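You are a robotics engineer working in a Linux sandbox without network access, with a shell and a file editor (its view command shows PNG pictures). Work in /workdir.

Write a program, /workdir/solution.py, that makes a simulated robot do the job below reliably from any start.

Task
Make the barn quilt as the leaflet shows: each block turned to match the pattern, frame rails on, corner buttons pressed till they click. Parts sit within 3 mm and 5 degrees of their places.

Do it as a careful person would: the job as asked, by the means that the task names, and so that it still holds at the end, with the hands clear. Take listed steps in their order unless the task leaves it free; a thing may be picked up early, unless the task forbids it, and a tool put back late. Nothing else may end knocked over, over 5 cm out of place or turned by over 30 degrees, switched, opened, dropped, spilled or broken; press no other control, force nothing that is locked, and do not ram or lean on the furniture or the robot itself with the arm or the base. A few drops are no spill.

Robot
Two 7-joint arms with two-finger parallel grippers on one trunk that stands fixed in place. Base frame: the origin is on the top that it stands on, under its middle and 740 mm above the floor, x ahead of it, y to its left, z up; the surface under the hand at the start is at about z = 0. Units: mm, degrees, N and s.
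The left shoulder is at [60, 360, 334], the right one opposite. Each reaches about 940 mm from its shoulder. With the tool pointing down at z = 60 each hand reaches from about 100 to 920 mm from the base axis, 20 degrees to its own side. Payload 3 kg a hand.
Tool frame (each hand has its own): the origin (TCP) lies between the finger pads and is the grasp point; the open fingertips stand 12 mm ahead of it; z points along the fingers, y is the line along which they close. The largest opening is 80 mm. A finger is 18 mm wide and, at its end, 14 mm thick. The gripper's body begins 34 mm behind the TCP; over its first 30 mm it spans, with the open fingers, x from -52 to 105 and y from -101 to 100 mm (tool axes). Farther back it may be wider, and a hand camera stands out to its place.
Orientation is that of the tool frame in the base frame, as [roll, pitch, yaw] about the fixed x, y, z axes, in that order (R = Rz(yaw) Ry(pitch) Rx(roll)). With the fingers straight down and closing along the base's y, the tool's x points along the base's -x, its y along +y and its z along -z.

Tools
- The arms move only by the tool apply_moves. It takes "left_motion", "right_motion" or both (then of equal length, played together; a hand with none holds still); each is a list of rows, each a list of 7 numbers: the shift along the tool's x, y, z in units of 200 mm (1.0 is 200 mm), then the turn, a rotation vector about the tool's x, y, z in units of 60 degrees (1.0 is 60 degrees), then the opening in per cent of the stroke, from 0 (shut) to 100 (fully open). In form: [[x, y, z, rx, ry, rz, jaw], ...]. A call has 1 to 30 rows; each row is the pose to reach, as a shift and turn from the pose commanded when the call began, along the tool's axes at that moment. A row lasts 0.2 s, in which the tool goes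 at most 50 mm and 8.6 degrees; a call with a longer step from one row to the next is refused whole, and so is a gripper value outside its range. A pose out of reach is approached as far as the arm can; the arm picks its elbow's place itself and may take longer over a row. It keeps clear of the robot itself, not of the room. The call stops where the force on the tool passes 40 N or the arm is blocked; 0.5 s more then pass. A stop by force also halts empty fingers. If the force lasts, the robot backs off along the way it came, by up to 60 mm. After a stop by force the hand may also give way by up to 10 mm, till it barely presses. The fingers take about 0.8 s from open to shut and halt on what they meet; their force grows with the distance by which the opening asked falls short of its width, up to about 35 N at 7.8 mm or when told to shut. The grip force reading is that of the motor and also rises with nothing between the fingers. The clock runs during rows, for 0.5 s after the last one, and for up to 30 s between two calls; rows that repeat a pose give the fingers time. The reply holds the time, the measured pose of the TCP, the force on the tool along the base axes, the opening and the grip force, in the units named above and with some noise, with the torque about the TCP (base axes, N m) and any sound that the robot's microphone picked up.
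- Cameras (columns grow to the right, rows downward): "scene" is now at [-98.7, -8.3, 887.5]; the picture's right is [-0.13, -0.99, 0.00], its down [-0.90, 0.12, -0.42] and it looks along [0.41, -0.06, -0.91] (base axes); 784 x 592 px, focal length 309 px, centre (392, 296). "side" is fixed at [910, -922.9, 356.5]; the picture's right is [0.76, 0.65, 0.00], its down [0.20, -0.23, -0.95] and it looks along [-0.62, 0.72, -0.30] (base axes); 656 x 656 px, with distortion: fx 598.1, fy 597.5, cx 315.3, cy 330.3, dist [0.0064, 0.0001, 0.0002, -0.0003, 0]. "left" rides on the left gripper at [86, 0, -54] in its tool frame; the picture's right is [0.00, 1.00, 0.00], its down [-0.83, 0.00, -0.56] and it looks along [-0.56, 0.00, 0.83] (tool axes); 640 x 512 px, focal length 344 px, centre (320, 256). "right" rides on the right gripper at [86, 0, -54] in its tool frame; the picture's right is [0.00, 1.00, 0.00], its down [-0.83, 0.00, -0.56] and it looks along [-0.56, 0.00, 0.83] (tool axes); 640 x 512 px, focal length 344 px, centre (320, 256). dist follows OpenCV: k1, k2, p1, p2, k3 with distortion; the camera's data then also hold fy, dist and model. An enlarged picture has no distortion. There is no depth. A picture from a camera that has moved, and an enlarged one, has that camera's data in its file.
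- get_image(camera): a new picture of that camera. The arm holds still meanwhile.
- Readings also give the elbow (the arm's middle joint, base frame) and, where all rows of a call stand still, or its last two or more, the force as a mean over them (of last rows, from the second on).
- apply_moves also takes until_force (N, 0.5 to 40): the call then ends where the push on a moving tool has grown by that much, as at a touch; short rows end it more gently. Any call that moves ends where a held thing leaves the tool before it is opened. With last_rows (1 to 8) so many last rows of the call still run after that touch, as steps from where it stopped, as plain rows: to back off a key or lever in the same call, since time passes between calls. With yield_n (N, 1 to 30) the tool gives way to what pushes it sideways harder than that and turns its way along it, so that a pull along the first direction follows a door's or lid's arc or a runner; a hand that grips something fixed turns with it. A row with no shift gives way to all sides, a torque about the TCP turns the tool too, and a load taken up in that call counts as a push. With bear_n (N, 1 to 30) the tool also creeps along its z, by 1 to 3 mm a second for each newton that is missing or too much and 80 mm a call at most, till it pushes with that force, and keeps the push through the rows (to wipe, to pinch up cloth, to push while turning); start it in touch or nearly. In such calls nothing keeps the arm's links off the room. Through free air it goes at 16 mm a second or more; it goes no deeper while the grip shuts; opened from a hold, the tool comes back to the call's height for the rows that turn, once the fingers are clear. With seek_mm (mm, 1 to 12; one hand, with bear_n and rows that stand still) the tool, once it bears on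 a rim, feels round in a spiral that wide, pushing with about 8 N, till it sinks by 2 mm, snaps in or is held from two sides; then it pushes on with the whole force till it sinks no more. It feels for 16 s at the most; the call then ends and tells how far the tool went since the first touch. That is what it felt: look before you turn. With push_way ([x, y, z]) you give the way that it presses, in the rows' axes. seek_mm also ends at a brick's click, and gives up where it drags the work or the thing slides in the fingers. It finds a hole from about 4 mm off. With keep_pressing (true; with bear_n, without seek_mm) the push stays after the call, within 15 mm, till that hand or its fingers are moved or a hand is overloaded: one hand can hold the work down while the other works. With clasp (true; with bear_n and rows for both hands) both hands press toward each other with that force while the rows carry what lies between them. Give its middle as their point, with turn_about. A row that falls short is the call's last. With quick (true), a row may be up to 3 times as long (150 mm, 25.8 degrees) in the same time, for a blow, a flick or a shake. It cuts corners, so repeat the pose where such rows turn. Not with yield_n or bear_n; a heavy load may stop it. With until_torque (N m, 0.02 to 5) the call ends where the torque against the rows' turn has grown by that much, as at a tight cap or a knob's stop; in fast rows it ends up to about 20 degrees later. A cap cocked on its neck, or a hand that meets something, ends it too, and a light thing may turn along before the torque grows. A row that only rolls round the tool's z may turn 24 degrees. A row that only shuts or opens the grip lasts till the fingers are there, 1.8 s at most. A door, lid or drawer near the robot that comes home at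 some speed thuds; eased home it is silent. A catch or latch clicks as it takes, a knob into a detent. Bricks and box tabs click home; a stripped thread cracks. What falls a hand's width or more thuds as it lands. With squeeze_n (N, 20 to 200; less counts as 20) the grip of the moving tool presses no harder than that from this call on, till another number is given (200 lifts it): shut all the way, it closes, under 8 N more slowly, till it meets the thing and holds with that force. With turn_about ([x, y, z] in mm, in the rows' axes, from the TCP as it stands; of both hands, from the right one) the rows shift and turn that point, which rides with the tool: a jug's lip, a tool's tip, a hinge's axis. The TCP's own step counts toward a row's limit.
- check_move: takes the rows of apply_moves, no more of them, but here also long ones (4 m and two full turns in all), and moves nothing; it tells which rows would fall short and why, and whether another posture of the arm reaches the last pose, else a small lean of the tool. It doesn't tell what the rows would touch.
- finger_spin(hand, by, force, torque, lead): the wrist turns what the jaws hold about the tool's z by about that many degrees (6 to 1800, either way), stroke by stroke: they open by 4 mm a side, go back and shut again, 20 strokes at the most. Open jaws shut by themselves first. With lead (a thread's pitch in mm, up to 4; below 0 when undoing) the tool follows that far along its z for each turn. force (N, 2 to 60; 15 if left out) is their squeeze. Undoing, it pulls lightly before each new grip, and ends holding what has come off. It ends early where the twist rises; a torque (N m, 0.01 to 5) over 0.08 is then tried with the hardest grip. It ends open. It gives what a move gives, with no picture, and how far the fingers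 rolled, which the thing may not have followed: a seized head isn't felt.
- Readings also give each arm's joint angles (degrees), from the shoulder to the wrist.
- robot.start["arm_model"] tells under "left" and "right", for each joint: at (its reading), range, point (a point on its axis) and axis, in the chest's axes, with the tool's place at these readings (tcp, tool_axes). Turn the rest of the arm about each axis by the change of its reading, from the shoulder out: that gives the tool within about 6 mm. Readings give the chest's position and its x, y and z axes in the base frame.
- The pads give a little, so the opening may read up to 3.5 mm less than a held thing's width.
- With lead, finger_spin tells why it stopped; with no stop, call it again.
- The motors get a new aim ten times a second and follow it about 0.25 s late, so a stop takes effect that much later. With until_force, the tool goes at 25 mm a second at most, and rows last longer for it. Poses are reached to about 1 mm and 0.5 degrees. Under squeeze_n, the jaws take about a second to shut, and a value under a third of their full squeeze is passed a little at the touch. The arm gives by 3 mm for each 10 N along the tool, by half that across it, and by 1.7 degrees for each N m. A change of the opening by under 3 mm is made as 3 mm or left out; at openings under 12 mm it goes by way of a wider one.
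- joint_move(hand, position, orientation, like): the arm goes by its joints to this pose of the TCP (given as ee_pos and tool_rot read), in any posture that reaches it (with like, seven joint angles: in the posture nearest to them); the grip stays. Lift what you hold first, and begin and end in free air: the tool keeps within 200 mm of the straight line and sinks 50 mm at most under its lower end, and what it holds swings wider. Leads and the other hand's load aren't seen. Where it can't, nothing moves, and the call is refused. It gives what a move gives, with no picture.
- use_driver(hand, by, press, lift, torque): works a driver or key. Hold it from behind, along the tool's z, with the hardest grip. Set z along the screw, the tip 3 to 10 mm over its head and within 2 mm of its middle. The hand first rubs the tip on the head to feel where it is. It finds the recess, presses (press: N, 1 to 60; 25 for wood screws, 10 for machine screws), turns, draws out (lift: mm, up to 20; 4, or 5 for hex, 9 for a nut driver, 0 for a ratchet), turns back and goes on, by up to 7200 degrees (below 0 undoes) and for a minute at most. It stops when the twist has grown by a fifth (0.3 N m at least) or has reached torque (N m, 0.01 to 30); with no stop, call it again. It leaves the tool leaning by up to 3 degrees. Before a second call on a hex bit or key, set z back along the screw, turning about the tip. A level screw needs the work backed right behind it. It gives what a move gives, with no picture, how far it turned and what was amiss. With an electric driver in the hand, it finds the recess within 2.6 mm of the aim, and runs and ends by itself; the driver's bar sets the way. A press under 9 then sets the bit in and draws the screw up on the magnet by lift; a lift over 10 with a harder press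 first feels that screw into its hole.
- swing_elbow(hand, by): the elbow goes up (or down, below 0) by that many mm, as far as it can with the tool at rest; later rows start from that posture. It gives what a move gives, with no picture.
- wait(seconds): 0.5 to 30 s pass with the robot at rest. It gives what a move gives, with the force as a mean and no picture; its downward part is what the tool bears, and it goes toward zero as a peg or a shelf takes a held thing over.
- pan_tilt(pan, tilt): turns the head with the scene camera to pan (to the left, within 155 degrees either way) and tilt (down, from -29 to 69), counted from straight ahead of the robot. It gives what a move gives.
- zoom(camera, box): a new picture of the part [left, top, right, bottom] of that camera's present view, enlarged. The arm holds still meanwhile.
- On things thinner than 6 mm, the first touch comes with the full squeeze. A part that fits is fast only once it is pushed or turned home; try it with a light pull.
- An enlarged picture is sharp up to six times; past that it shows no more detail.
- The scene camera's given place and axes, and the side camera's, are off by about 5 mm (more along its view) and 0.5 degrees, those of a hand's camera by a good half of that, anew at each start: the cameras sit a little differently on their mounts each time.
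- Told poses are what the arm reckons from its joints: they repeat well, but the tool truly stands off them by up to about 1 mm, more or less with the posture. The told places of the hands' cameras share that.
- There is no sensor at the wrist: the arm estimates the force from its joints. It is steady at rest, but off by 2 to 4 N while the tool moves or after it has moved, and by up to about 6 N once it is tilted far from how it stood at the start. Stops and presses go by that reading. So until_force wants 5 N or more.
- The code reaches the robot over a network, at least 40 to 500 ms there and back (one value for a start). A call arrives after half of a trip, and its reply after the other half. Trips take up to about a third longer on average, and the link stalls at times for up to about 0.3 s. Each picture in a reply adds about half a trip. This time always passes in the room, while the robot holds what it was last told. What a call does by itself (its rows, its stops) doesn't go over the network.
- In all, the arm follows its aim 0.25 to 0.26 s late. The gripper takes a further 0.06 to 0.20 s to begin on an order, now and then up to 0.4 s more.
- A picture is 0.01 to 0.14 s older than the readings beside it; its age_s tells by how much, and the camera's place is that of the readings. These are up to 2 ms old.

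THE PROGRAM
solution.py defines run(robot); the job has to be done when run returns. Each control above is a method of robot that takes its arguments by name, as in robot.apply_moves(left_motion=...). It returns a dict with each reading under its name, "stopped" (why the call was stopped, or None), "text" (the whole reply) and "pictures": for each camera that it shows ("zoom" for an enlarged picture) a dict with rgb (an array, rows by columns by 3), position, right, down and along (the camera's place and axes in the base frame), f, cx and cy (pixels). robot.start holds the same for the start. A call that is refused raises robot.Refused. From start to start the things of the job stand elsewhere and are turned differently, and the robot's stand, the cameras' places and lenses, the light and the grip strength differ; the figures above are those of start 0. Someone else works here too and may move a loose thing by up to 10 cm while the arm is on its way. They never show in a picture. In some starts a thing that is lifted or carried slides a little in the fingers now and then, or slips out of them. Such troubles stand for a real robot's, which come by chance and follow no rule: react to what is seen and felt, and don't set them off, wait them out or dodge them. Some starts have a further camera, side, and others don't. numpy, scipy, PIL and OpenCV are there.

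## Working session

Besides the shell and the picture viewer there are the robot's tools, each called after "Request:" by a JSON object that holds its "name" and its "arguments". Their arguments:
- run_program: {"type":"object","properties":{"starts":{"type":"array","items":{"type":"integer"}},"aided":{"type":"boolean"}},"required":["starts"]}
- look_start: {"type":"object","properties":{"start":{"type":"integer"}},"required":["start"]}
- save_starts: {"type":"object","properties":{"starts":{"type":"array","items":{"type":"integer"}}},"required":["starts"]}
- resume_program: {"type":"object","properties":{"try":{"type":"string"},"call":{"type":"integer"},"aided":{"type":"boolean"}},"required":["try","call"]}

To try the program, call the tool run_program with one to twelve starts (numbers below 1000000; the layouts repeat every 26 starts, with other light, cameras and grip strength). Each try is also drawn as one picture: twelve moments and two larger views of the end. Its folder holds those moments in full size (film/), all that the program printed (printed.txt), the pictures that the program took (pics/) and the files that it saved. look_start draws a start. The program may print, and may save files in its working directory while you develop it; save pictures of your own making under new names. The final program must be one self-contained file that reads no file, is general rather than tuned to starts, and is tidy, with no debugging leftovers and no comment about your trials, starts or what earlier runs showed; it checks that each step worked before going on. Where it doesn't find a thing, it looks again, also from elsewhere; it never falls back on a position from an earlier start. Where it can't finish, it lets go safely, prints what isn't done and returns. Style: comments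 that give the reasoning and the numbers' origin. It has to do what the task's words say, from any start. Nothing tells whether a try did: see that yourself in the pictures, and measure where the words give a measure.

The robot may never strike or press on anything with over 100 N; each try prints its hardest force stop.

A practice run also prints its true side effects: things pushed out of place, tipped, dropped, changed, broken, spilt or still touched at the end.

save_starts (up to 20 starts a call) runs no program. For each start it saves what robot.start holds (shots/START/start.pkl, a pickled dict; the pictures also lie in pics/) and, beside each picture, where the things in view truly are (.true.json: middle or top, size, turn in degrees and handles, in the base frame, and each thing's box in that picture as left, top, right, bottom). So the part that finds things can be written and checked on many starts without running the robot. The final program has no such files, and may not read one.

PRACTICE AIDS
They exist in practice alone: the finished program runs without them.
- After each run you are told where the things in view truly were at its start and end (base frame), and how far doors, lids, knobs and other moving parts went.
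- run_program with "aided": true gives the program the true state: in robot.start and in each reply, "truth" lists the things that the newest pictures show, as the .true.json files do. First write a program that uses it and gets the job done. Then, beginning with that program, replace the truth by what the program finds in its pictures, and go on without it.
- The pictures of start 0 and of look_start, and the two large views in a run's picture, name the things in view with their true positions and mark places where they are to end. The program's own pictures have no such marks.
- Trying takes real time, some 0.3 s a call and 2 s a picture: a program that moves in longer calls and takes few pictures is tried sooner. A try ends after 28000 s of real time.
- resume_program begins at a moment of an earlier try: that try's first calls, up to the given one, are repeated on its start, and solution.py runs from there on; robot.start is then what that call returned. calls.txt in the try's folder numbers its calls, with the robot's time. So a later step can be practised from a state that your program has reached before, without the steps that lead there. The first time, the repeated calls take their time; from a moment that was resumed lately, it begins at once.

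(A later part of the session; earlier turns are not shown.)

```bash
cd /workdir; python - <<'E'
s=open('/tmp/rb.py').read()
s=s.replace("        if n=='get_image' and r.get('truth'):","        if 'right_ee_pos' in r: R=r\n        if n=='get_image' and r.get('truth'):").replace("r[h+'_ee_pos']","R[h+'_ee_pos']").replace("r[h+'_width']","R[h+'_width']")
open('/tmp/rb.py','w').write(s)
E
python /tmp/rb.py; sed -n 1,34p src/e_room.py
```

```text
010_start4 676 683 r 108 off 17 tilt 0 [49.0, 69.0]
010_start4 756 763 r 120 off 15 tilt 0 [49.0, 69.0]
012_start29 368 374 r 111 off 33 tilt 1 [50.0, 70.0]
012_start29 393 400 r 119 off 15 tilt 1 [48.0, 70.0]
012_start29 419 426 r 92 off 32 tilt 13 [27.0, 79.0]
012_start29 474 480 r 114 off 32 tilt 0 [48.0, 69.0]
012_start33 547 554 r 116 off 16 tilt 1 [49.0, 70.0]
012_start33 574 580 r 90 off 17 tilt 22 [16.0, 90.0]
012_start43 415 421 r 76 off 33 tilt 13 [27.0, 79.0]
014_start27 437 444 r 404 off 31 tilt 5 [41.0, 73.0]
014_start29 408 414 r 111 off 32 tilt 0 [49.0, 69.0]
014_start29 434 441 r 119 off 16 tilt 0 [49.0, 69.0]
014_start29 461 468 r 92 off 33 tilt 12 [27.0, 78.0]
014_start29 508 514 r 112 off 16 tilt 0 [49.0, 69.0]
014_start32 499 505 r 89 off 53 tilt 16 [15.0, 75.0]
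014_start36 413 419 r 86 off 16 tilt 15 [26.0, 85.0]
015_start32 461 468 r 89 off 31 tilt 16 [51.0, 110.0]
015_start32 488 494 r 84 off 15 tilt 24 [19.0, 99.0]
015_start37 443 450 r 89 off 32 tilt 10 [61.0, 106.0]
015_start37 470 476 r 116 off 16 tilt 0 [58.0, 79.0]
015_start41 479 485 r 91 off 18 tilt 0 [58.0, 78.0]
016_start29 312 318 r 119 off 1 tilt 0 [81.0, 101.0]
016_start29 338 344 r 111 off 17 tilt 1 [80.0, 101.0]
016_start29 364 371 r 92 off 32 tilt 17 [34.0, 99.0]
016_start29 391 397 r 114 off 17 tilt 0 [57.0, 78.0]
016_start33 392 399 r 116 off 1 tilt 0 [78.0, 99.0]
016_start33 418 425 r 90 off 31 tilt 12 [56.0, 108.0]
016_start43 439 446 r 76 off 16 tilt 27 [15.0, 101.0]
016_start44 378 384 r 120 off 1 tilt 1 [77.0, 99.0]
016_start44 467 474 r 78 off 17 tilt 23 [22.0, 100.0]
016_start47 463 469 r 98 off 16 tilt 0 [58.0, 80.0]
016_start48 487 493 r 106 off 16 tilt 0 [59.0, 79.0]


# ---------------------------------------------------------------------------------- the room

# The leaflet is an A3 sheet leaning back at 62 degrees on a foot; its frame has the origin in
# the middle of the lower edge and x toward the wall.
LEAFLET_HALF, LEAFLET_BACK, LEAFLET_TOP, LEAFLET_FOOT = 210.0, 140.0, 270.0, 195.0
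SLOPE = np.array([LEAFLET_BACK, 0, LEAFLET_TOP])
LEAFLET_SOLID = np.vstack([lattice([0], np.linspace(-LEAFLET_HALF, LEAFLET_HALF, 9), [0]) + share * edge
                           for share in np.linspace(0, 1, 7) for edge in (SLOPE, np.array([LEAFLET_FOOT, 0, 0]))])
# The head's mast as the cameras show it: a round foot, a plate across it and a leaning pole.
MAST_FOOT_RADIUS, MAST_FOOT_TOP = 50.0, 42.0
PLATE_MIDDLE, PLATE_HALF = np.array([-14.0, 0, 92]), np.array([86.0, 28, 10])
POLE_FOOT, POLE_AXIS, POLE_RADIUS = np.array([11.0, 0, 0]), np.array([-0.158, 0, 0.987]), 18.0
# To the touch of a hand each arm's base is a cylinder of this size, though it looks slimmer.
BASE_RADIUS, BASE_TOP = 100.0, 158.0
BASE_PLATE_RADIUS = 102.0      # the white plate under each arm


def outside(*distances):
    """The distance from a solid, given those from its faces, which stand square to each other."""
    return np.sqrt(sum(np.maximum(d, 0) ** 2 for d in distances)) + np.minimum(np.max(distances, 0), 0)


def ball_gaps(points, centres, radii):
    """How far each point is from the nearest of the balls."""
    squares = (points ** 2).sum(-1)[..., None] - 2 * points @ np.swapaxes(centres, -1, -2) + (centres ** 2).sum(-1)[..., None, :]
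    return (np.sqrt(np.maximum(squares, 0)) - radii).min(-1)


def off_bases(points, spare):
    radius = np.linalg.norm(points[..., None, :2] - np.array(list(SHOULDERS.values())), axis=-1).min(-1)
    return outside(radius - BASE_RADIUS - spare, points[..., 2] - BASE_TOP)
```

```bash
cd /workdir; python dev/show.py 016_start43 0.9 532 535 540 550; python dev/calls.py 016_start43 528-555 | cut -c1-170;  python - <<'E'
import pickle,numpy as np
L=pickle.load(open('/workdir/runs/016_start43/calls.pkl','rb'))
for k in (535,540,550,582):
    t=L[k][2].get('truth') or []
    print(k,[(x['name'][:5],x['centre'],x['yaw'],x['tilt']) for x in t if 'rail' in x['name'] or 'board' in x['name']])
E
```

```text
528 apply r 8 746.6 [229.6, 18.0, 20.7] [-179    0    0] [  65   21    0 -150    0  172  -68] w 44.2 F [2.4, -0.5, -0.8] stops so far: 1, the hardest at 40 N
529 apply r 1 747.8 [229.6, 17.9, 20.3] [-179    0    0] [  65   21    0 -150    0  172  -68] w 23.2 F [2.5, -0.6, -0.9] stops so far: 1, the hardest at 40 N
530 apply r 18 752.1 [321.0, 129.9, 71.1] [180   0 -52] [  71   27   -9 -125    9  152  -27] w 23.2 F [0.6, 1.0, 0.4] stops so far: 1, the hardest at 40 N
532 get_image right
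533 apply r 4 755.2 [322.0, 129.8, 57.2] [180   0 -52] [  72   29  -10 -125   10  153  -28] w 23.2 F [-0.1, 0.3, -0.7] stops so far: 1, the hardest at 40 N
535 get_image right
536 apply r 1 757.7 [321.9, 128.5, 56.1] [180   0 -52] [  72   29   -9 -125   11  153  -28] w 23.2 F [0.4, 0.9, -0.2] stops so far: 1, the hardest at 40 N
537 apply r 7 759.5 [321.4, 129.1, 52.3] [-180    0  -52] [  72   29   -9 -125   10  153  -28] w 23.2 F [1.4, 0.5, 1.2] stops so far: 1, the hardest at 40 N | stopped in 
538 apply r 1 760.3 [321.7, 129.0, 56.3] [180   0 -52] [  72   29   -9 -125   10  153  -28] w 23.2 F [2.1, 1.3, -0.3] stops so far: 1, the hardest at 40 N
540 get_image right
541 apply r 1 762.6 [321.6, 129.0, 56.2] [180   0 -52] [  72   29   -9 -125   10  153  -28] w 23.2 F [2.3, 1.2, -0.4] stops so far: 1, the hardest at 40 N
542 apply r 7 764.4 [321.7, 129.5, 52.6] [179   0 -52] [  72   29   -9 -124   10  153  -28] w 23.2 F [2.3, 1.3, 0.7] stops so far: 1, the hardest at 40 N | stopped in row
543 apply r 3 781.4 [323.8, 134.9, 52.4] [179   0 -52] [  70   30   -7 -123    9  153  -27] w 23.2 F [-1.0, -0.8, 7.7] the right tool went since the first touch: [1.7, 5.
544 apply r 1 782.2 [323.9, 134.9, 52.4] [179   0 -52] [  70   30   -7 -123    9  153  -27] w 23.2 F [-1.0, -0.5, 7.6] stops so far: 1, the hardest at 40 N
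545 apply r 1 783.0 [322.7, 128.2, 52.4] [179   0 -52] [  70   29   -8 -125    9  153  -27] w 23.2 F [2.6, 0.4, 1.1] stops so far: 1, the hardest at 40 N
547 get_image right
548 apply r 2 785.5 [327.5, 128.1, 55.1] [179   0 -52] [  69   29   -7 -124    9  153  -28] w 23.2 F [3.1, 0.2, -0.8] stops so far: 1, the hardest at 40 N
550 get_image right
551 apply r 1 788.1 [327.4, 128.5, 57.1] [179   0 -52] [  69   29   -7 -124    9  152  -28] w 23.2 F [3.1, 0.5, -1.6] stops so far: 1, the hardest at 40 N
552 apply r 7 790.0 [327.7, 128.2, 52.2] [179   0 -51] [  69   29   -7 -124    8  153  -28] w 23.2 F [1.8, 0.0, -0.1] stops so far: 1, the hardest at 40 N | stopped in ro
553 apply r 3 806.9 [329.8, 133.5, 52.2] [179   0 -51] [  67   30   -6 -123    7  153  -27] w 23.2 F [-1.8, 2.3, 7.2] the right tool went since the first touch: [1.7, 5.1
554 apply r 1 807.7 [329.9, 133.4, 52.2] [179   0 -51] [  67   30   -6 -123    7  153  -27] w 23.2 F [-1.5, 2.3, 7.0] stops so far: 1, the hardest at 40 N
555 apply r 1 808.5 [328.2, 127.1, 53.1] [179   0 -52] [  67   29   -5 -124    7  153  -27] w 23.2 F [2.5, 2.7, 0.3] stops so far: 1, the hardest at 40 N
535 [('quilt', [391.0, 183.0, 14.0], -142.0, 0), ('green', [322.0, 130.0, 22.0], -52.0, 0), ('green', [322.0, 130.0, 47.0], -53.0, 0), ('green', [460.0, 237.0, 22.0], -52.0, 0), ('green', [444.0, 114.0, 22.0], 38.0, 0)]
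540 [('quilt', [391.0, 183.0, 14.0], -142.0, 0), ('green', [322.0, 130.0, 22.0], -52.0, 0), ('green', [321.0, 129.0, 46.0], -53.0, 0), ('green', [460.0, 237.0, 22.0], -52.0, 0), ('green', [444.0, 114.0, 22.0], 38.0, 0)]
550 [('quilt', [396.0, 183.0, 14.0], -142.0, 0), ('green', [328.0, 129.0, 22.0], -52.0, 0), ('green', [327.0, 128.0, 45.0], -52.0, 1), ('green', [465.0, 237.0, 22.0], -52.0, 0), ('green', [450.0, 114.0, 22.0], 38.0, 0)]
582 [('quilt', [402.0, 183.0, 14.0], -141.0, 0), ('green', [333.0, 128.0, 22.0], -51.0, 0), ('green', [332.0, 128.0, 46.0], -51.0, 1), ('green', [470.0, 237.0, 22.0], -51.0, 0), ('green', [456.0, 114.0, 22.0], 39.0, 0)]
```

View /tmp/o.png

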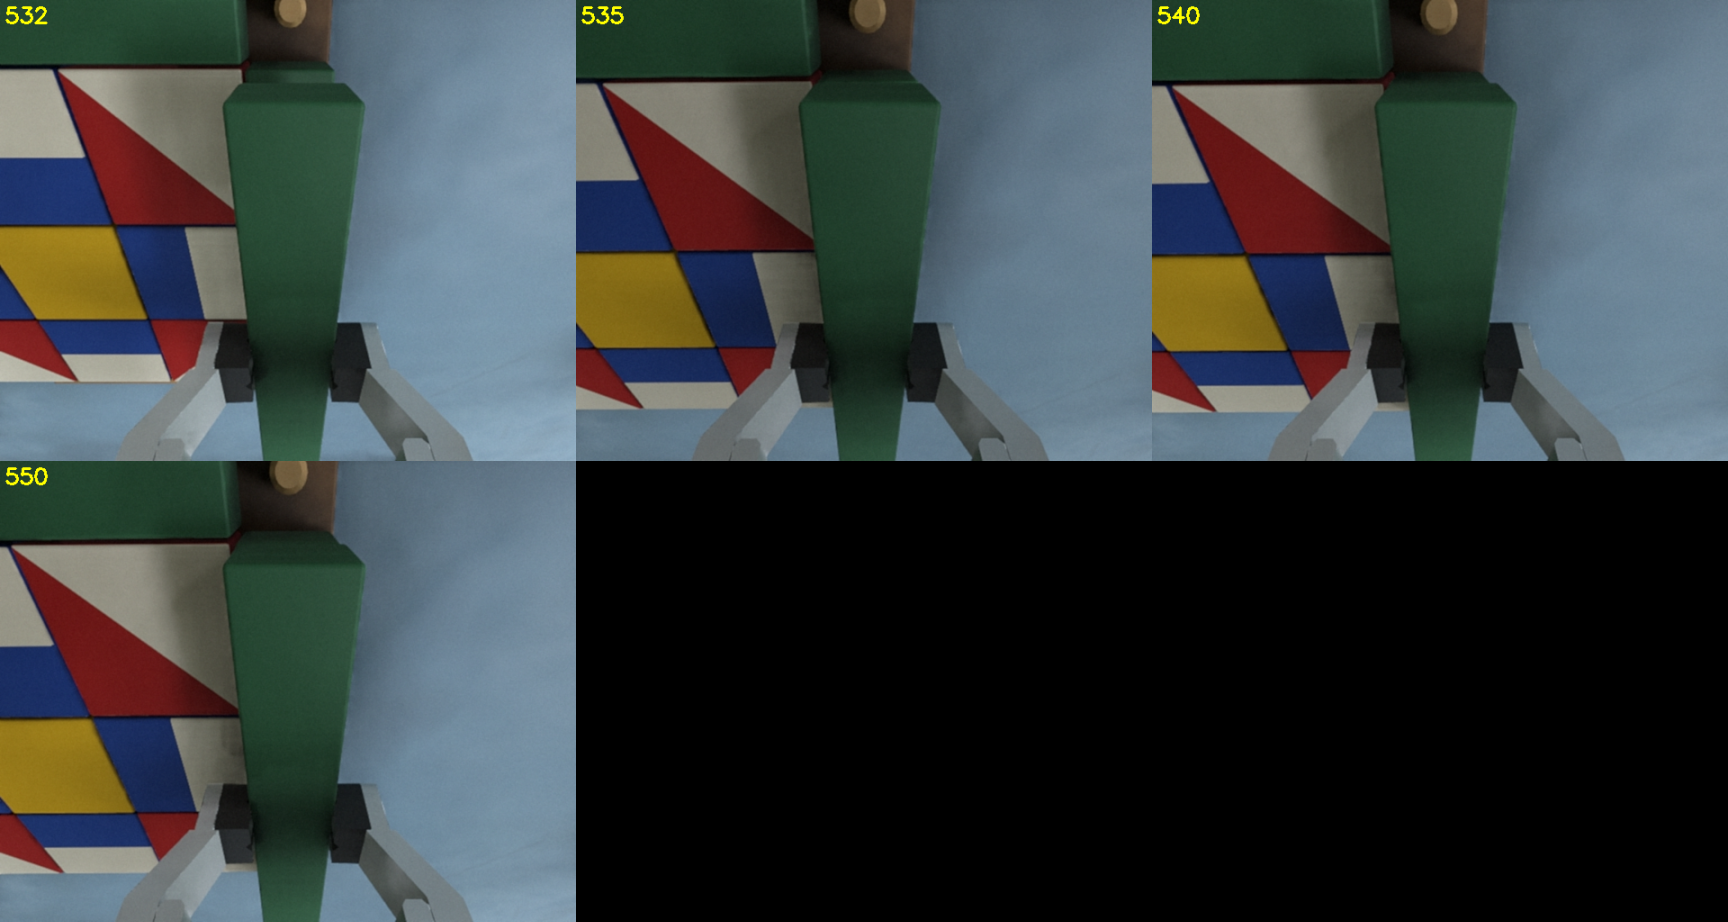

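```bash
cd /workdir; cat src/h_map.py; sed -n 95,205p src/b_kit.py
```

```text
# ----------------------------------------------------------------------------------- the map

SIGHT = 330.0      # a hand camera is trusted this far over the table
CLOSE_UP = 0.8     # mm to a pixel: from 275 mm or less, a part is measured well enough to grip it


def colour_share(view, kind, T, colours):
    """The share of a part's visible top that shows these colours; NaN if little of it is in view."""
    labels = view.labels_at(apply(T, kind.top))
    seen = labels != UNSEEN
    return (labels == colours)[seen].mean() if seen.mean() > 0.3 else np.nan


class Map:
    """What is known of the table: the board, the loose parts and where it was seen to be bare."""

    def __init__(self, room):
        self.room, self.board, self.parts = room, Board(np.eye(4)), []
        self.nodes, self.inside = grid_over(room.area(20), 10.0)
        self.surface = np.full(self.inside.shape, UNSEEN)
        self.stale = False      # set when the map has proved wrong

    def board_solids(self):
        return [apply(self.board.T, solid) for solid in self.board.solids()]

    def ground(self, without=()):
        return Ground(self.board_solids() + [part.corners() for part in self.parts if part not in without])

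    def strays(self):
        return [part for part in self.parts if part.astray()]

    def loose(self, kind):
        """The parts of a kind that lie flat on the table with nothing on them."""
        return [part for part in self.parts if part.kind is kind and not any(part.meets(stray) for stray in self.strays())]

    def lacks(self, kind):
        return sum(part.kind is kind for part in self.parts) < len(self.board.open_places(kind))

    def area_near(self, point, radius):
        size, area = cv2.intersectConvexConvex(footprint(self.room.area(15)), footprint(circle(radius, 0) + point))
        return area[:, 0].astype(float) if size > 1000 else self.room.area(15)

    def hide_fixtures(self, view):
        view.hide(apply(self.room.leaflet, LEAFLET_SOLID))

    def survey(self, views):
        """Make the map anew from the head's whole view and enlarged pieces of it.  The pose of
        the board is kept if they agree with it, since a hand camera measures it better."""
        board, room = self.board, self.room
        fits = [find_board(view, board, room.area(90)) for view in views]
        best = max(filter(None, fits), key=lambda fit: fit.count * fit.share, default=None)
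        if best and gap(best.T, board.T) > 4:
            board.T = levelled(best.T)
        elif not best and (not board.seated() or (views[0].labels_at(apply(board.T, BOARD_FACE)) == TABLE).sum() > 8):
            raise Setback("the board is not to be seen")
        self.parts, room.clutter = self.strays(), room.clutter[:0]
        for view in views[1:]:
            self.observe(view, 1500)
        room.find_clutter(views[0].without(self.board_solids() + [part.corners() for part in self.parts if not part.kind.round]))
        self.parts = [part for part in self.parts if room.clearance(part.T[None, :3, 3])[0] > -15]
        self.stale = False

    def track_board(self, view):
        """Measure the board anew if the view shows it.  Gives the fit, with its height, or None.
        Its long edges fit in wrong poses too, so it counts as moved only if that fits much better."""
        board = self.board

        def bared(T):
            """A board that was moved bares the table along its rim first."""
            return (view.labels_at(apply(T, BOARD_RIM)) == TABLE).sum() > 2

        in_view, gone = (view.labels_at(apply(board.T, BOARD_FACE)) != UNSEEN).sum(), bared(board.T)
        if gap(view.T, board.T) > SIGHT or in_view < (8 if gone else 18):
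            return None
        pieces, prior = board.pieces(view), doubt([4, 4, 1], [0.2, 0.2, 2])
        fits = [Fit([view], board.T, pieces, prior, (3, 1.5))]
        if fits[0].share < 0.75 or gone:
            fits += [Fit([view], board.T @ shift(*offset), pieces, prior) for offset in circle(9, 0, sides=6)]
            fits.append(find_board(view, board, self.area_near(board.T[:3, 3], 160)))
        fit = max((fit for fit in fits if fit and fit.share > 0.5 and fit.count > 20 and not bared(fit.T)),
                  key=lambda fit: fit.share + 0.1 * (fit is fits[0]), default=None)
        if fit is None and gone:
            self.stale = True
            raise Setback("the board is not where it was")
        if fit is None or fit.spread[:2].max() > 1.5:
            return None
        board.T = levelled(fit.T)
        return fit

    def observe(self, view, radius):
        """Enter the loose parts that a view shows within radius of the camera, and forget those
        in whose place it shows the table.  Gives the parts that it showed."""
        near = self.inside & (np.linalg.norm(self.nodes[..., :2] - view.T[:2, 3], axis=-1) < radius)
        labels = view.labels_at(self.nodes)
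        self.surface = np.where(near & (labels != UNSEEN), labels, self.surface)
        self.parts = [part for part in self.parts if not colour_share(view, part.kind, part.T, TABLE) > 0.6]
        area, shown = self.area_near(view.T[:3, 3], radius), []
        rest = view.without(self.board_solids() + [stray.corners() for stray in self.strays()])
        for kind in STEPS:
            if kind is BUTTON:      # the white patches of the blocks must not pass for buttons
                rest = rest.without([part.corners() for part in self.parts if part.kind.patch is not None])
            for T in find_parts(rest, kind, area):
                part = Part(kind, T, np.linalg.norm(T[:3, 3] - view.T[:3, 3]) / view.focal)
                if not any(part.meets(other) for other in shown) and self.room.clearance(T[None, :3, 3])[0] > -15:
                    shown.append(self.enter(part))
        return shown

    def enter(self, part):
        """A part that is found again keeps its identity, and the sharper of two like measures."""
        met = [other for other in self.parts if part.meets(other) and not other.astray()]
        same = next((other for other in met if other.kind is part.kind and gap(other.T, part.T) < 30), None)
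        self.parts = [other for other in self.parts if other is same or other not in met]
        if same is None:
            self.parts.append(part)
            return part
        if part.blur < 1.3 * same.blur or gap(part.T, same.T) > 6 * part.blur:
            same.T, same.blur = part.kind.nearest_turn(part.T, same.T), part.blur
        return same

    def free_spots(self, part, hand, shunned):
        """Goals for setting a part aside: bare table, clear of everything by a finger's room,
        where the arm that builds (hand) has easy reach and the mast doesn't bar the way to the
        board; those near the part and the board come first."""
        bare = np.uint8(self.inside & (self.surface == TABLE))
        for points in [apply(self.board.T, SLAB), *shunned] + [other.corners() for other in self.parts]:
            cv2.fillConvexPoly(bare, np.int32(np.rint((footprint(points) - self.nodes[0, 0, :2]) / 10)), 0)
        elbow_room = 10 * cv2.distanceTransform(np.pad(bare, 1), cv2.DIST_L2, 5)[1:-1, 1:-1]
        spots = self.nodes[elbow_room > np.hypot(*part.kind.half) + 35]
        radius = np.linalg.norm(spots[:, :2] - SHOULDERS[hand], axis=1)
        spots = spots[(radius > 310) & (radius < 660) & (spots[:, 0] > 100) & (self.room.clearance(spots + [0, 0, 100]) > 125)]
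        costs = np.linalg.norm(spots - part.T[:3, 3], axis=1) / 100 + np.linalg.norm(spots - self.board.T[:3, 3], axis=1) / 150
        chosen = []
        for k in np.argsort(costs):
            if len(chosen) < 12 and (np.linalg.norm(spots[chosen] - spots[k], axis=1) > 55).all():
                chosen.append(k)
        return [(flat(*spots[k, :2], yaw_of(part.T) + spin) @ rest, costs[k] + abs(spin) / 60 + cost, None)
                for k in chosen for spin in (0, 50, -50, 100, -100, 150, -150) for rest, cost in part.rests()]

    def seat_taken(self, views, kind):
        """The pose of an open place that shows its part's colours from all sides; or None."""
        for place in self.board.open_places(kind):
            T = self.board.T @ place.on_board
            shares = np.array([colour_share(view, kind, T, kind.top_colours) for view in views])
            if (shares > 0.85).sum() > 1 and not (shares < 0.85).any() and not place.pressed_again:
                return None if any(Part(kind, T).meets(stray) for stray in self.strays()) else T
        return None

    def news(self, view, kind):
        return with_news(view, kind, self.parts + self.board.seated())

    def add_found(self, part):
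        if not part.astray():
            part.T = levelled(part.T)
        self.parts.append(part)

    def odd_spots(self, views, kind):
        """Where views from the head show the colours of a kind that no known part accounts for."""
        nodes, inside = grid_over(self.room.area(10), 4.0)
        nodes = nodes + [0, 0, 15]
        odd = np.any([self.news(view, kind).labels_at(nodes) >= NEW for view in views], 0)
        _, patches, sizes, _ = cv2.connectedComponentsWithStats(opened(odd & inside & (self.room.clearance(nodes) > -15), 3))
        return [nodes[patches == k].mean(0) for k in 1 + np.argsort(-sizes[1:, cv2.CC_STAT_AREA])]

    def blind_spot(self, near):
        """The middle of a patch of table, big enough for a part, that no picture has shown; or None."""
        blind = self.inside & (self.surface == UNSEEN) & (self.room.clearance(self.nodes + [0, 0, 15]) > 0)
        blind &= ball_gaps(self.nodes, BASE_CENTRES, BASE_RADII) > 10
        spots = self.nodes[opened(blind, 3) > 0]
        return spots[np.linalg.norm(spots - near, axis=1).argmin()] if len(spots) else None

    def give_up_on(self, spot):
        self.surface[(np.linalg.norm(self.nodes - spot, axis=-1) < 60) & (self.surface == UNSEEN)] = WOOD
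          RAIL: list(QUARTERS @ shift(0, FRAME, BOARD_TOP)),
          BUTTON: list(QUARTERS @ shift(FRAME, FRAME, BOARD_TOP))}


def chamfered(half_x, half_y):
    return np.r_[box_corners(half_x, half_y, STUD_TOP - 2), box_corners(half_x - 2, half_y - 2, STUD_TOP)]


# What stands on the bare board at each kind of place: its pale head, in the frame of the part.
PEGS = {CENTRE: chamfered(STUD_HALF, STUD_HALF), STRIPED: chamfered(STUD_HALF, STUD_HALF),
        TRIANGLE: chamfered(STUD_HALF, STUD_HALF), RAIL: chamfered(50, 4),
        BUTTON: np.r_[circle(3.5, QUILT_TOP - 1, sides=10), circle(2.6, QUILT_TOP, sides=10)]}
PEGS = {kind: corners - [0, 0, BOARD_TOP] for kind, corners in PEGS.items()}
SLAB = box_corners(BOARD_HALF, BOARD_HALF, 0, BOARD_TOP)
BOARD_FACE = lattice(*[np.linspace(-94, 94, 9)] * 2, [BOARD_TOP])
BOARD_RIM = BOARD_FACE[np.abs(BOARD_FACE).max(1) == 94]


class Part:
    """A loose part; blur is the size in mm of a pixel of the picture that it was measured in."""

    def __init__(self, kind, T, blur=0.0):
        self.kind, self.T, self.blur = kind, T, blur

    def corners(self):
        return apply(self.T, self.kind.corners)

    def meets(self, other):
        return gap(self.T, other.T) < 150 and overlap(self.corners(), other.corners()) > 120

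    def astray(self):
        """Whether it lies any other way than flat on the table with its top up."""
        return apply(self.T, self.kind.foot)[:, 2].max() > 5

    def toppled(self):
        return lean_of(self.T) > 45

    def upper_side(self):
        """The direction in its own frame, as a yaw, of the side that a toppled part turns up."""
        side = np.degrees(np.arctan2(self.T[2, 1], self.T[2, 0]))
        return side if self.kind.round else side - wrap(side, 90)

    def stance(self):
        """A frame on the face that is underneath, with z up and y across the part where the
        fingers can span it, and the part's half sizes in that frame."""
        tip = turn(1, 90 * round(lean_of(self.T) / 90))
        side = turn(2, self.upper_side() if 45 < lean_of(self.T) < 135 else 0)
        half = np.r_[self.kind.half, self.kind.height / 2] @ np.abs(tip if self.kind.round else side @ tip)[:3, :3]
        if half[1] > STROKE / 2:
            tip, half = tip @ turn(2, 90), half[[1, 0, 2]]
        return shift(z=self.kind.height / 2) @ side @ tip @ shift(z=-half[2]), half

    def rests(self):
        """Attitudes, standing on z = 0, in which to set it down, each with a cost.  The hand can
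        turn it by a quarter at the most; let go 12 degrees past its balance, it falls the rest."""
        if not self.toppled():
            return [(np.eye(4), 0)]
        upside_down = lean_of(self.T) > 135
        to_edge = self.kind.half[1] if upside_down else self.kind.height / 2
        spare = 90 - 12 - np.degrees(np.arctan2(to_edge, self.stance()[1][2]))
        attitudes = [(turn(1, -short - 90 * upside_down) @ turn(2, -side), short / 6) for short in (0, spare / 2, spare)
                     for side in ((90, -90) if upside_down else (self.upper_side(),))]
        return [(shift(z=-apply(T, self.kind.corners)[:, 2].min()) @ T, cost) for T, cost in attitudes]


class Place:
    def __init__(self, kind, on_board):
        self.kind, self.on_board, self.filled = kind, on_board, False
        self.pressed_again = False


class Board:
    def __init__(self, T):
        self.T = T
        self.places = [Place(kind, T) for kind in STEPS for T in PLACES[kind]]

    def open_places(self, kind=None):
        return [p for p in self.places if not p.filled and kind in (None, p.kind)]

    def place_under(self, part):
        """The open place that a part has dropped into, fully or in part; or None.  Its corners
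        may be 5 mm off over the table, since its neighbours hide much of its outline."""
        for place in self.open_places(part.kind):
            seat = part.kind.nearest_turn(self.T @ place.on_board, part.T)
            if np.abs(apply(seat, part.kind.corners) - part.corners())[:, :2].max() < 5 and part.T[2, 3] < STUD_TOP:
                return place
        return None

    def seated(self):
        return [Part(place.kind, self.T @ place.on_board) for place in self.places if place.filled]

    def solids(self):
        """The convex pieces of the board as it is now, in its own frame."""
        return [SLAB] + [apply(p.on_board, p.kind.corners if p.filled else PEGS[p.kind]) for p in self.places]

    def pieces(self, view):
        """Convex pieces with their colours, in the order in which to paint them for a view.
        The upright sides of the pegs are too dark against the board to give an edge."""
        eye, sides, tops = apply(inverse(self.T), view.T[None, :3, 3])[0], [], []
        for place in sorted(self.places, key=lambda place: -gap(place.on_board, shift(*eye))):
            kind, T = place.kind, place.on_board
            if not place.filled:
                peg = [(apply(T, np.r_[PEGS[kind], PEGS[kind] * [1, 1, 0]]), UNSEEN), (apply(T, PEGS[kind]), PALE)]
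                sides += peg
                tops += peg[1:] * kind.round
            else:
                sides.append((apply(T, kind.corners), kind.colour))
                top = kind.corners[kind.corners[:, 2] + BOARD_TOP > QUILT_TOP - 1] if not kind.round else np.r_[
                    kind.corners[kind.corners[:, 2] > 20], circle(kind.half[0], QUILT_TOP - BOARD_TOP)]
                tops += [(apply(T, top), kind.colour)] + [(apply(T, points), colour) for points, colour in kind.pieces[1:]]
        return [(SLAB, WOOD)] + sides + sorted(tops, key=lambda piece: piece[0][:, 2].max() > QUILT_TOP + 1)
```

```bash
cd /workdir; cat src/d_vision.py
```

```text
# ------------------------------------------------------------------------------------ vision

# Colour classes by log(R/G) and log(B/G) less those of the table, which takes out the cast of
# camera and light: the middle of each class and its spread.
HUES = np.array([(0, 0, 0.07), (0.19, -0.11, 0.08), (0.44, -0.45, 0.11), (0.42, -1.5, 0.22),
                 (1.45, -0.12, 0.25), (-0.26, 0.58, 0.14), (-0.31, -0.42, 0.12)], np.float32)


class Camera:
    """What has been learnt about one camera: its true mount and how it shows the table."""

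    def __init__(self):
        self.mount = np.eye(4)      # the true pose in the frame of the told one
        self.calibrated = False
        self.table_hue = None

    def label(self, rgb):
        logs = np.log(rgb + 6)
        hue = np.dstack([logs[..., 0] - logs[..., 1], logs[..., 2] - logs[..., 1]])
        self.follow_table(hue[::4, ::4][rgb[::4, ::4, 1] > 60])
        hue -= self.table_hue
        misfit = [((hue[..., 0] - a) ** 2 + (hue[..., 1] - b) ** 2) / spread ** 2 for a, b, spread in HUES]
        return np.argmin(misfit, 0).astype(np.uint8)

    def follow_table(self, hues):
        """Of the pale colours the table's is the bluest; later pictures only correct it."""
        if self.table_hue is None:
            pale = hues[np.abs(hues).max(1) < 0.42]
            bluish = pale[:, 1] - pale[:, 0]
            self.table_hue = np.median(pale[bluish >= np.percentile(bluish, 88)], 0)
        for _ in range(2):
            table = hues[np.linalg.norm(hues - self.table_hue, axis=1) < 0.08]
            if len(table) > 1500:
                self.table_hue = np.median(table, 0)


class View:
    """A picture with its camera's pose and the colour class of each pixel."""

    def __init__(self, picture, camera):
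        axes = np.c_[picture["right"], picture["down"], picture["along"]]
        self.told = pose(picture["position"], Rotation.from_matrix(axes).as_matrix())
        self.camera, self.focal = camera, picture["f"]
        self.centre = np.array([picture["cx"], picture["cy"]]) - 0.5      # pixel centres at whole numbers
        self.rgb = cv2.GaussianBlur(picture["rgb"].astype(np.float32), (0, 0), 0.8)
        self.labels = camera.label(self.rgb)

    @property
    def T(self):
        return self.told @ self.camera.mount

    def local(self, points):
        T = self.T
        return (points - T[:3, 3]) @ T[:3, :3]

    def pixels(self, local):
        return self.centre + self.focal * local[..., :2] / np.maximum(local[..., 2:], 1)

    def read(self, pixels):
        height, width = self.labels.shape
        u, v = np.rint(pixels[..., 0]).astype(int), np.rint(pixels[..., 1]).astype(int)
        inside = (u >= 0) & (u < width) & (v >= 0) & (v < height)
        return np.where(inside, self.labels[v * inside, u * inside], UNSEEN)

    def labels_at(self, points):
        return self.read(self.pixels(self.local(points)))

    def paint(self, points, label):
        """Give a class to what the convex hull of these points covers."""
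        local = self.local(points)
        local = local[local[:, 2] > 10]
        if len(local) > 2:
            hull = cv2.convexHull(np.rint(np.clip(self.pixels(local), -2e4, 2e4)).astype(np.int32))
            cv2.fillConvexPoly(self.labels, hull, int(label))

    def hide(self, points):
        self.paint(points, UNSEEN)

    def sketch(self, T, pieces):
        """The view as it would be if it showed nothing but a thing at pose T."""
        view = copy.copy(self)
        view.labels = np.full_like(self.labels, BACKGROUND)
        for corners, colour in pieces:
            view.paint(apply(T, corners), colour)
        return view

    def hide_balls(self, centres, radii):
        for centre, radius in zip(centres, radii):
            sight = centre - self.T[:3, 3]
            distance = np.linalg.norm(sight)
            if distance > 1.1 * radius:
                across = np.linalg.svd(sight[None])[2][1:]
                rim = circle(radius * distance / np.sqrt(distance ** 2 - radius ** 2), 0, sides=14)
                self.hide(centre + rim[:, :2] @ across)

    def without(self, solids):
        """This view with some more things hidden."""
        view = copy.copy(self)
        view.labels = self.labels.copy()
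        for points in solids:
            view.hide(points)
        return view


def outline_points(view, T, corners):
    """Points 5 px apart along the outline of a convex solid (in its frame), and the outward normals."""
    local = view.local(apply(T, corners))
    if local[:, 2].min() < 5:
        return np.zeros((0, 3)), np.zeros((0, 2))
    pixels = view.pixels(local)
    hull = cv2.convexHull(pixels.astype(np.float32), returnPoints=False)[:, 0]
    first, second = hull, np.roll(hull, -1)
    sides = pixels[second] - pixels[first]
    lengths = np.hypot(*sides.T)
    counts = np.clip(lengths // 5, lengths > 1.5, 60).astype(int)
    side = np.repeat(np.arange(len(hull)), counts)
    share = (np.arange(len(side)) - (np.cumsum(counts) - counts)[side] + 0.5) / counts[side]
    points = corners[first[side]] + share[:, None] * (corners[second] - corners[first])[side]
    return points, sides[side, ::-1] * [1, -1] / lengths[side, None]


def find_edges(view, pixels, normals, inner, outer, span):
    """Along each normal, the strongest step from the inner to the outer class within span pixels.
    Gives the offsets, and where a step was found and where it could have been seen."""
    offsets = np.arange(-span - 5, span + 6)
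    line = (pixels[:, None] + offsets[:, None] * normals[:, None]).astype(np.float32)
    labels = view.read(line)
    rgb = cv2.remap(view.rgb, line[..., 0], line[..., 1], cv2.INTER_LINEAR)
    within = labels == np.where(inner == PALE, WOOD, inner)[:, None]
    beyond = np.where((outer == BACKGROUND)[:, None], ~within & (labels != UNSEEN), labels == outer[:, None])

    def window(values, *shifts):
        return sum(values[:, 5 + k:6 + k + 2 * span] for k in shifts)

    fits = window(within.astype(int), -4, -3, -2) + window(beyond.astype(int), 2, 3, 4) == 6
    before, after = window(rgb, -3, -2, -1), window(rgb, 1, 2, 3)
    contrast = np.log((before + 18) / (after + 18))
    strength = fits * np.where(((inner == PALE) & (outer == WOOD))[:, None], contrast.mean(2) - 0.1, np.abs(contrast).max(2))
    rows, best = np.arange(len(line)), strength.argmax(1)
    profile = (rgb * (before - after)[rows, best][:, None]).sum(2)
    slope = profile[:, :-2] - profile[:, 2:]
    peak = best + 2 + slope[rows[:, None], best[:, None] + np.arange(2, 7)].argmax(1)
    a, b, c = (slope[rows, peak + k] for k in (-1, 0, 1))
    fraction = np.clip(0.5 * (a - c) / np.minimum(a - 2 * b + c, -1e-3), -1, 1)
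    visible = (labels[:, span + 1:span + 10] != UNSEEN).all(1)
    return offsets[peak + 1] + fraction, strength[rows, best] > 0.1, visible


class Edges:
    """The edges that a view shows within span mm of those in a sketch of a thing at pose T."""

    def __init__(self, view, T, pieces, span):
        sketch = view.sketch(T, pieces)
        pieces = [piece for piece in pieces if piece[1] != UNSEEN]
        traced = [outline_points(view, T, corners) for corners, _ in pieces]
        points, normals = (np.vstack(column) for column in zip(*traced))
        inner = np.repeat([colour for _, colour in pieces], [len(each) for each, _ in traced])
        local = view.local(apply(T, points))
        pixels = view.pixels(local)
        outer = sketch.read(pixels + 3 * normals)
        keep = (sketch.read(pixels - 1.5 * normals) == inner) & (sketch.read(pixels + 1.5 * normals) == outer)
        keep &= (outer != inner) & (outer != UNSEEN) & (outer != PALE) & (view.read(pixels) != UNSEEN)
        self.view, self.visible, self.scale = view, 0, 1.0
        self.points, self.normals, self.targets = points[:0], normals[:0], pixels[:0]
        if keep.any():
            self.scale = view.focal / np.median(local[keep, 2])
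            self.span = int(np.clip(span * self.scale, 2, 40))
            offsets, found, visible = find_edges(view, pixels[keep], normals[keep], inner[keep], outer[keep], self.span)
            self.visible = max(visible.sum(), found.sum())
            self.points, self.normals = points[keep][found], normals[keep][found]
            self.targets = pixels[keep][found] + offsets[found, None] * self.normals

    def misfit(self, T):
        """The misses in pixels, and their change with a step of the thing and of the camera."""
        local = self.view.local(apply(T, self.points))
        miss = ((self.targets - self.view.pixels(local)) * self.normals).sum(1)
        gain = np.c_[self.normals, -(self.normals * local[:, :2]).sum(1) / local[:, 2]] * self.view.focal / local[:, 2:]
        in_thing = gain @ self.view.T[:3, :3].T @ T[:3, :3]
        return miss, np.c_[in_thing, np.cross(self.points, in_thing)], -np.c_[gain, np.cross(local, gain)]


def misfits(edges, T):
    return [np.concatenate(column) for column in zip(*(each.misfit(T) for each in edges))]


def weights(miss, scale):
    """Cauchy weights; neighbouring points share their errors, so each counts as 1.5 px uncertain."""
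    return 1 / (1 + (miss / scale) ** 2) / 1.5 ** 2


def doubt(shifts, turns):
    """The weights of a prior with these standard deviations in mm and degrees."""
    return np.diag(1 / np.r_[shifts, np.radians(turns)] ** 2)


class Fit:
    """The pose near a guess at which a thing's outlines lie on the edges in some views.
    share: the part of the visible outline that was found; spread: the doubt left in each axis."""

    def __init__(self, views, guess, pieces, prior, spans=(6, 3, 1.5)):
        self.T = guess
        for span in spans:
            edges = [Edges(view, self.T, pieces, span) for view in views]
            for scale in np.maximum(0.5, span * edges[0].scale * np.array([0.5, 0.25, 0.12, 0.06])):
                miss, J, _ = misfits(edges, self.T)
                weighted = J.T * weights(miss, scale)
                normal = weighted @ J + prior
                self.T = self.T @ nudge(np.linalg.solve(normal, weighted @ miss - prior @ step_of(inverse(guess) @ self.T)))
        self.count = int((np.abs(misfits(edges, self.T)[0]) < 1.5).sum())
        self.visible = sum(each.visible for each in edges)
        self.share = self.count / max(self.visible, 12)
        self.spread = np.sqrt(np.diag(np.linalg.inv(normal)))


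def calibrate(camera, views, board, area):
    """Fit the camera's mount and the level board's pose to views of it from several sides.  The
    board is within an area; if it was moved between the views, the later ones count."""
    loose, starts = doubt([8, 8, 5], [1, 1, 4]), []
    for view in views:
        rough = find_board(view, board, area)
        fit = Fit([view], rough.T if rough else board.T, board.pieces(view), loose, (14, 8, 4, 2))
        if fit.share > 0.5:
            starts = [(other, T) for other, T in starts if gap(T, fit.T) < 15] + [(view, fit.T)]
    if len(starts) < 2:
        return False
    edges = [Edges(view, T, board.pieces(view), 1.2) for view, T in starts]
    # The arm's own error is common to all points of a view, so the pictures tell far less than
    # their many points suggest.  To match that, the mount gets a seventh of its told doubt.
    prior = np.zeros((12, 12))
    prior[:6, :6] = doubt([50, 50, 0.002], [0.002, 0.002, 20])
    prior[6:, 6:] = doubt([0.4, 0.4, 0.6], [0.04] * 3)
    first = board.T = levelled(starts[0][1])
    for scale in (20, 20, 10, 5, 3, 3):
        miss, of_board, of_camera = misfits(edges, board.T)
        J = np.c_[of_board, of_camera]
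        weighted = J.T * weights(miss, scale)
        drift = np.r_[step_of(inverse(first) @ board.T), step_of(camera.mount)]
        step = np.linalg.solve(weighted @ J + prior, weighted @ miss - prior @ drift)
        board.T, camera.mount = board.T @ nudge(step[:6]), camera.mount @ nudge(step[6:])
    camera.calibrated = True
    return True


def votes(count, **worth):
    """A table of what each colour class is worth at each of count points."""
    table = np.full((count, UNSEEN + 1), worth.pop("others", 0.0), np.float32)
    table[:, UNSEEN] = 0
    for name, value in worth.items():
        table[:, {"table": TABLE, "white": WHITE, "wood": WOOD}[name]] = value
    return table


def best_turns(view, points, table, centres, yaws):
    """For a pattern of points put level at each centre: the best mean vote and its yaw."""
    turned = (apply(turn(2, yaws), points) @ view.T[:3, :3]).astype(np.float32)
    origins = view.local(centres).astype(np.float32)
    chunks = np.array_split(origins, 1 + len(origins) * turned.size // 1500000)
    scores = np.concatenate([table[np.arange(len(points)), view.read(view.pixels(c[:, None, None] + turned))].mean(2)
                             for c in chunks])
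    return scores.max(1), yaws[scores.argmax(1)]


def pattern(kind):
    """A part's top has to show its colours, and no table may show where its foot is."""
    top = votes(len(kind.top), others=-1.0)
    top[np.arange(len(top)), kind.top_colours] = 1
    foot = votes(len(kind.foot), table=-1.0, white=float(kind.patch is not None))
    foot[:, kind.colour] = 1
    return np.r_[kind.top, kind.foot], np.r_[top, foot]


def grid_over(polygon, stride):
    """A level grid over a convex polygon's bounds, and which of its nodes lie inside."""
    low, high = polygon.min(0), polygon.max(0)
    nodes = np.dstack(np.meshgrid(np.arange(low[0], high[0], stride), np.arange(low[1], high[1], stride), [0.0]))
    inside = np.zeros(nodes.shape[:2], np.uint8)
    cv2.fillConvexPoly(inside, cv2.convexHull(np.int32((polygon - low) / stride)), 1)
    return nodes, inside > 0


def opened(mask, size):
    return cv2.morphologyEx(mask.astype(np.uint8), cv2.MORPH_OPEN, np.ones((size, size)))


LYING_LEVEL = doubt([10, 10, 0.5], [0.2, 0.2, 10])


def find_parts(view, kind, area, z=0.0):
    """The parts of a kind that lie the right way up at height z within a convex area."""
    nodes, inside = grid_over(area, 3.0)
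    labels = view.labels_at(nodes + [0, 0, z + kind.height])
    seeds = cv2.dilate(opened(labels == kind.colour, 3), np.ones((3, 3))) > 0
    centres = nodes[seeds & inside & (labels != TABLE)] + [0, 0, z]
    if not len(centres):
        return []
    yaws = np.zeros(1) if kind.round else np.arange(0, kind.period, 4.0 if kind is RAIL else 9.0)
    scores, yaws = best_turns(view, *pattern(kind), centres, yaws)
    found = []
    while scores.max() > 0.5:
        k = scores.argmax()
        guess = flat(*centres[k, :2], yaws[k], z)
        scores[(np.abs(apply(inverse(guess), centres)[:, :2]) < kind.half + 0.7 * kind.half[1]).all(1)] = 0
        fit = Fit([view], guess, kind.pieces, LYING_LEVEL, (12, 6, 2))
        if fit.share > 0.55 and fit.count > 13 and fit.spread[:2].max() < 3 and all(gap(fit.T, T) > 15 for T in found):
            found.append(flat(*fit.T[:2, 3], yaw_of(fit.T), z))
    return found


def find_board(view, board, area):
    """The fit of the board within a convex area, or None; its yaw is taken nearest the last one."""
    around = apply(QUARTERS, lattice([BOARD_HALF + 12], np.linspace(-90, 90, 7), [0])).reshape(-1, 3)
    filled = [place for place in board.places if place.filled]
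    points = [BOARD_FACE, around]
    tables = [votes(len(BOARD_FACE), others=1.0 if filled else -1.0, wood=1.0, table=-1.0), votes(len(around), wood=-1.0, table=1.0)]
    for place in filled:
        some = slice(0, len(place.kind.top), 4)
        points.append(apply(place.on_board, place.kind.top[some]))
        tables.append(pattern(place.kind)[1][some])
    nodes, inside = grid_over(area, 7.0)
    covered = ~np.isin(view.labels_at(nodes + [0, 0, BOARD_TOP]), (TABLE, UNSEEN))
    centres = nodes[inside & (cv2.blur(np.float32(covered), (15, 15)) > 0.6)]
    if not len(centres):
        return None
    scores, yaws = best_turns(view, np.vstack(points), np.vstack(tables), centres, yaw_of(board.T) + np.arange(-45, 45, 5.0))
    k = scores.argmax()
    guess = flat(*centres[k, :2], yaws[k])
    in_view = (view.labels_at(apply(guess, np.vstack(points))) != UNSEEN).mean()
    fit = Fit([view], guess, board.pieces(view), doubt([10, 10, 2], [0.3, 0.3, 5]), (10, 6, 3, 1.5))
    return fit if scores[k] > max(0.15, 0.45 * in_view) and fit.share > 0.35 else None


STRAY_SIGHT = 240.0      # a part that fell is looked at from this far


def with_news(view, kind, known):
    """A copy of a view in which NEW is added to the class of each pixel that has a colour of this
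    kind of part where none of the known parts accounts for it."""
    marked = view.without([])
    for colour in {kind.colour, *kind.top_colours}:
        rest = view.without([part.corners() for part in known if part.kind.colour == colour] +
                            [apply(part.T, part.kind.patch) for part in known if colour == WHITE and part.kind.patch is not None])
        marked.labels[opened(rest.labels == colour, 4) > 0] += NEW
    return marked


def find_stray(views, kind, area, ground):
    """The pose of a part that may lie any way on the ground, from views marked by with_news; or
    None.  A crowd of poses is bred to cover the new pixels, and the best is fitted to the edges."""
    nodes, inside = grid_over(area, 5.0)
    nodes = (nodes[inside][:, None] + lattice([0], [0], (8, 18, 28, 38, 48))).reshape(-1, 3)
    labels = np.array([view.labels_at(nodes) for view in views])
    support = (labels >= NEW).sum(0) - 2 * (labels == TABLE).sum(0) - 9 * (ground.over(nodes) < 0)
    if support.max() < 1:
        return None
    colours, rows = kind.colours_at(kind.skin), np.arange(len(kind.skin))
    table = np.full((len(rows), 2 * NEW), -1.0)
    table[:, UNSEEN], table[rows, colours], table[rows, colours + NEW] = 0, 0.2, 1
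    middle = shift(z=kind.height / 2)

    def worth(poses):
        """About 1 for a part whose top shows as it should; less if it floats or is sunk in something."""
        points, normals = apply(poses, kind.skin), kind.normals @ np.swapaxes(poses[:, :3, :3], 1, 2)
        total = np.zeros(len(poses))
        for view in views:
            sight = view.T[:3, 3] - points
            distance = np.linalg.norm(sight, axis=2, keepdims=True)
            shown = np.maximum((normals * sight / distance ** 3).sum(2), 0) * STRAY_SIGHT ** 2
            shown *= (ground.over(points + 5 * sight / distance) > 0) & (ground.over(points + 15 * sight / distance) > 0)
            total += (shown * table[rows, view.labels_at(points)]).sum(1)
        height = ground.over(apply(poses @ middle, 0.85 * apply(inverse(middle), kind.skin)))
        return total / len(views) / kind.half.prod() - np.clip(-height, 0, 4).mean(1) / 2 - np.maximum(height.min(1) - 4, 0) / 30

    count = 2400
    crowd = turn(2, RANDOM.uniform(0, 360, count)) @ turn(1, RANDOM.choice((0, 0, 15, 30, 90, 90, 180), count))
    crowd = crowd @ turn(2, 90 * RANDOM.integers(4, size=count))
    crowd[:, :3, 3] = RANDOM.choice(nodes[support == support.max()], count)
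    crowd = crowd @ inverse(middle)
    levers = np.array([kind.half[1], kind.half[0], kind.half[0]])
    for size in np.geomspace(8, 0.7, 16):      # mm; the turns move the ends by as much
        best = crowd[np.argsort(-worth(crowd))[:int(12 * size)]]
        steps = np.tile(np.eye(4), (700, 1, 1))
        steps[:, :3, 3] = RANDOM.normal(0, 0.6 * size, (700, 3))
        steps[:, :3, :3] = Rotation.from_rotvec(RANDOM.normal(0, size, (700, 3)) / levers).as_matrix()
        crowd = np.r_[best, RANDOM.choice(best, 700) @ middle @ steps @ inverse(middle)]
    plain = [view.without([]) for view in views]
    for view in plain:
        view.labels %= NEW
    # A rail is nearly as high as it is wide, so only its edges tell how it is rolled.
    roll = np.degrees(np.arctan2(best[0, 2, 1], best[0, 2, 2]))
    starts = best[0] @ middle @ turn(0, [-roll, 90 - roll, 0] if kind is RAIL else [0]) @ inverse(middle)
    fits = [Fit(plain, T, kind.pieces, doubt([3, 3, 3], [6, 6, 6]), (5, 3, 1.5, 1)) for T in starts]
    fit = max(fits, key=lambda fit: fit.share + 0.1 * (lean_of(fit.T) < 30))
    bred, fitted = worth(np.array([best[0], fit.T]))
    print("worth", bred, fitted, [(round(fit.share, 2), round(lean_of(fit.T))) for fit in fits])
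    if bred < 0.25 or fit.share < 0.35:
        return None
    return right_way_up(plain, kind, fit.T if fitted > 0.75 * bred else best[0])      # hidden edges mislead a fit


def right_way_up(views, kind, T):
    """A part without a pattern has the same outline upside down; its socket, a dark spot in the
    middle of the underside, tells which it is.  With neither face in view the top is taken to be up."""
    if kind.patch is not None:
        return T
    flipped = T @ shift(z=kind.height) @ turn(0, 180)
    facing, k, view = max(((U[:3, 2] @ sight / np.linalg.norm(sight), k, view) for k, U in enumerate((T, flipped))
                           for view in views for sight in [view.T[:3, 3] - U[:3, 3]]), key=lambda option: option[0])
    shown, other = (T, flipped) if k == 0 else (flipped, T)
    points = np.r_[circle(1.5, kind.height, sides=6), lattice((-2, 0, 2), np.array([-1, 1]) * (kind.half[1] - 4), [kind.height])]
    pixels = np.float32(view.pixels(view.local(apply(shown, points))))
    light = cv2.remap(view.rgb, pixels[None, :, 0], pixels[None, :, 1], cv2.INTER_LINEAR)[0].sum(1)
    print("socket", facing, np.median(light[:6]) / max(np.median(light[6:]), 1), lean_of(shown))
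    return other if facing > 0.3 and np.median(light[:6]) < 0.8 * np.median(light[6:]) else shown
```

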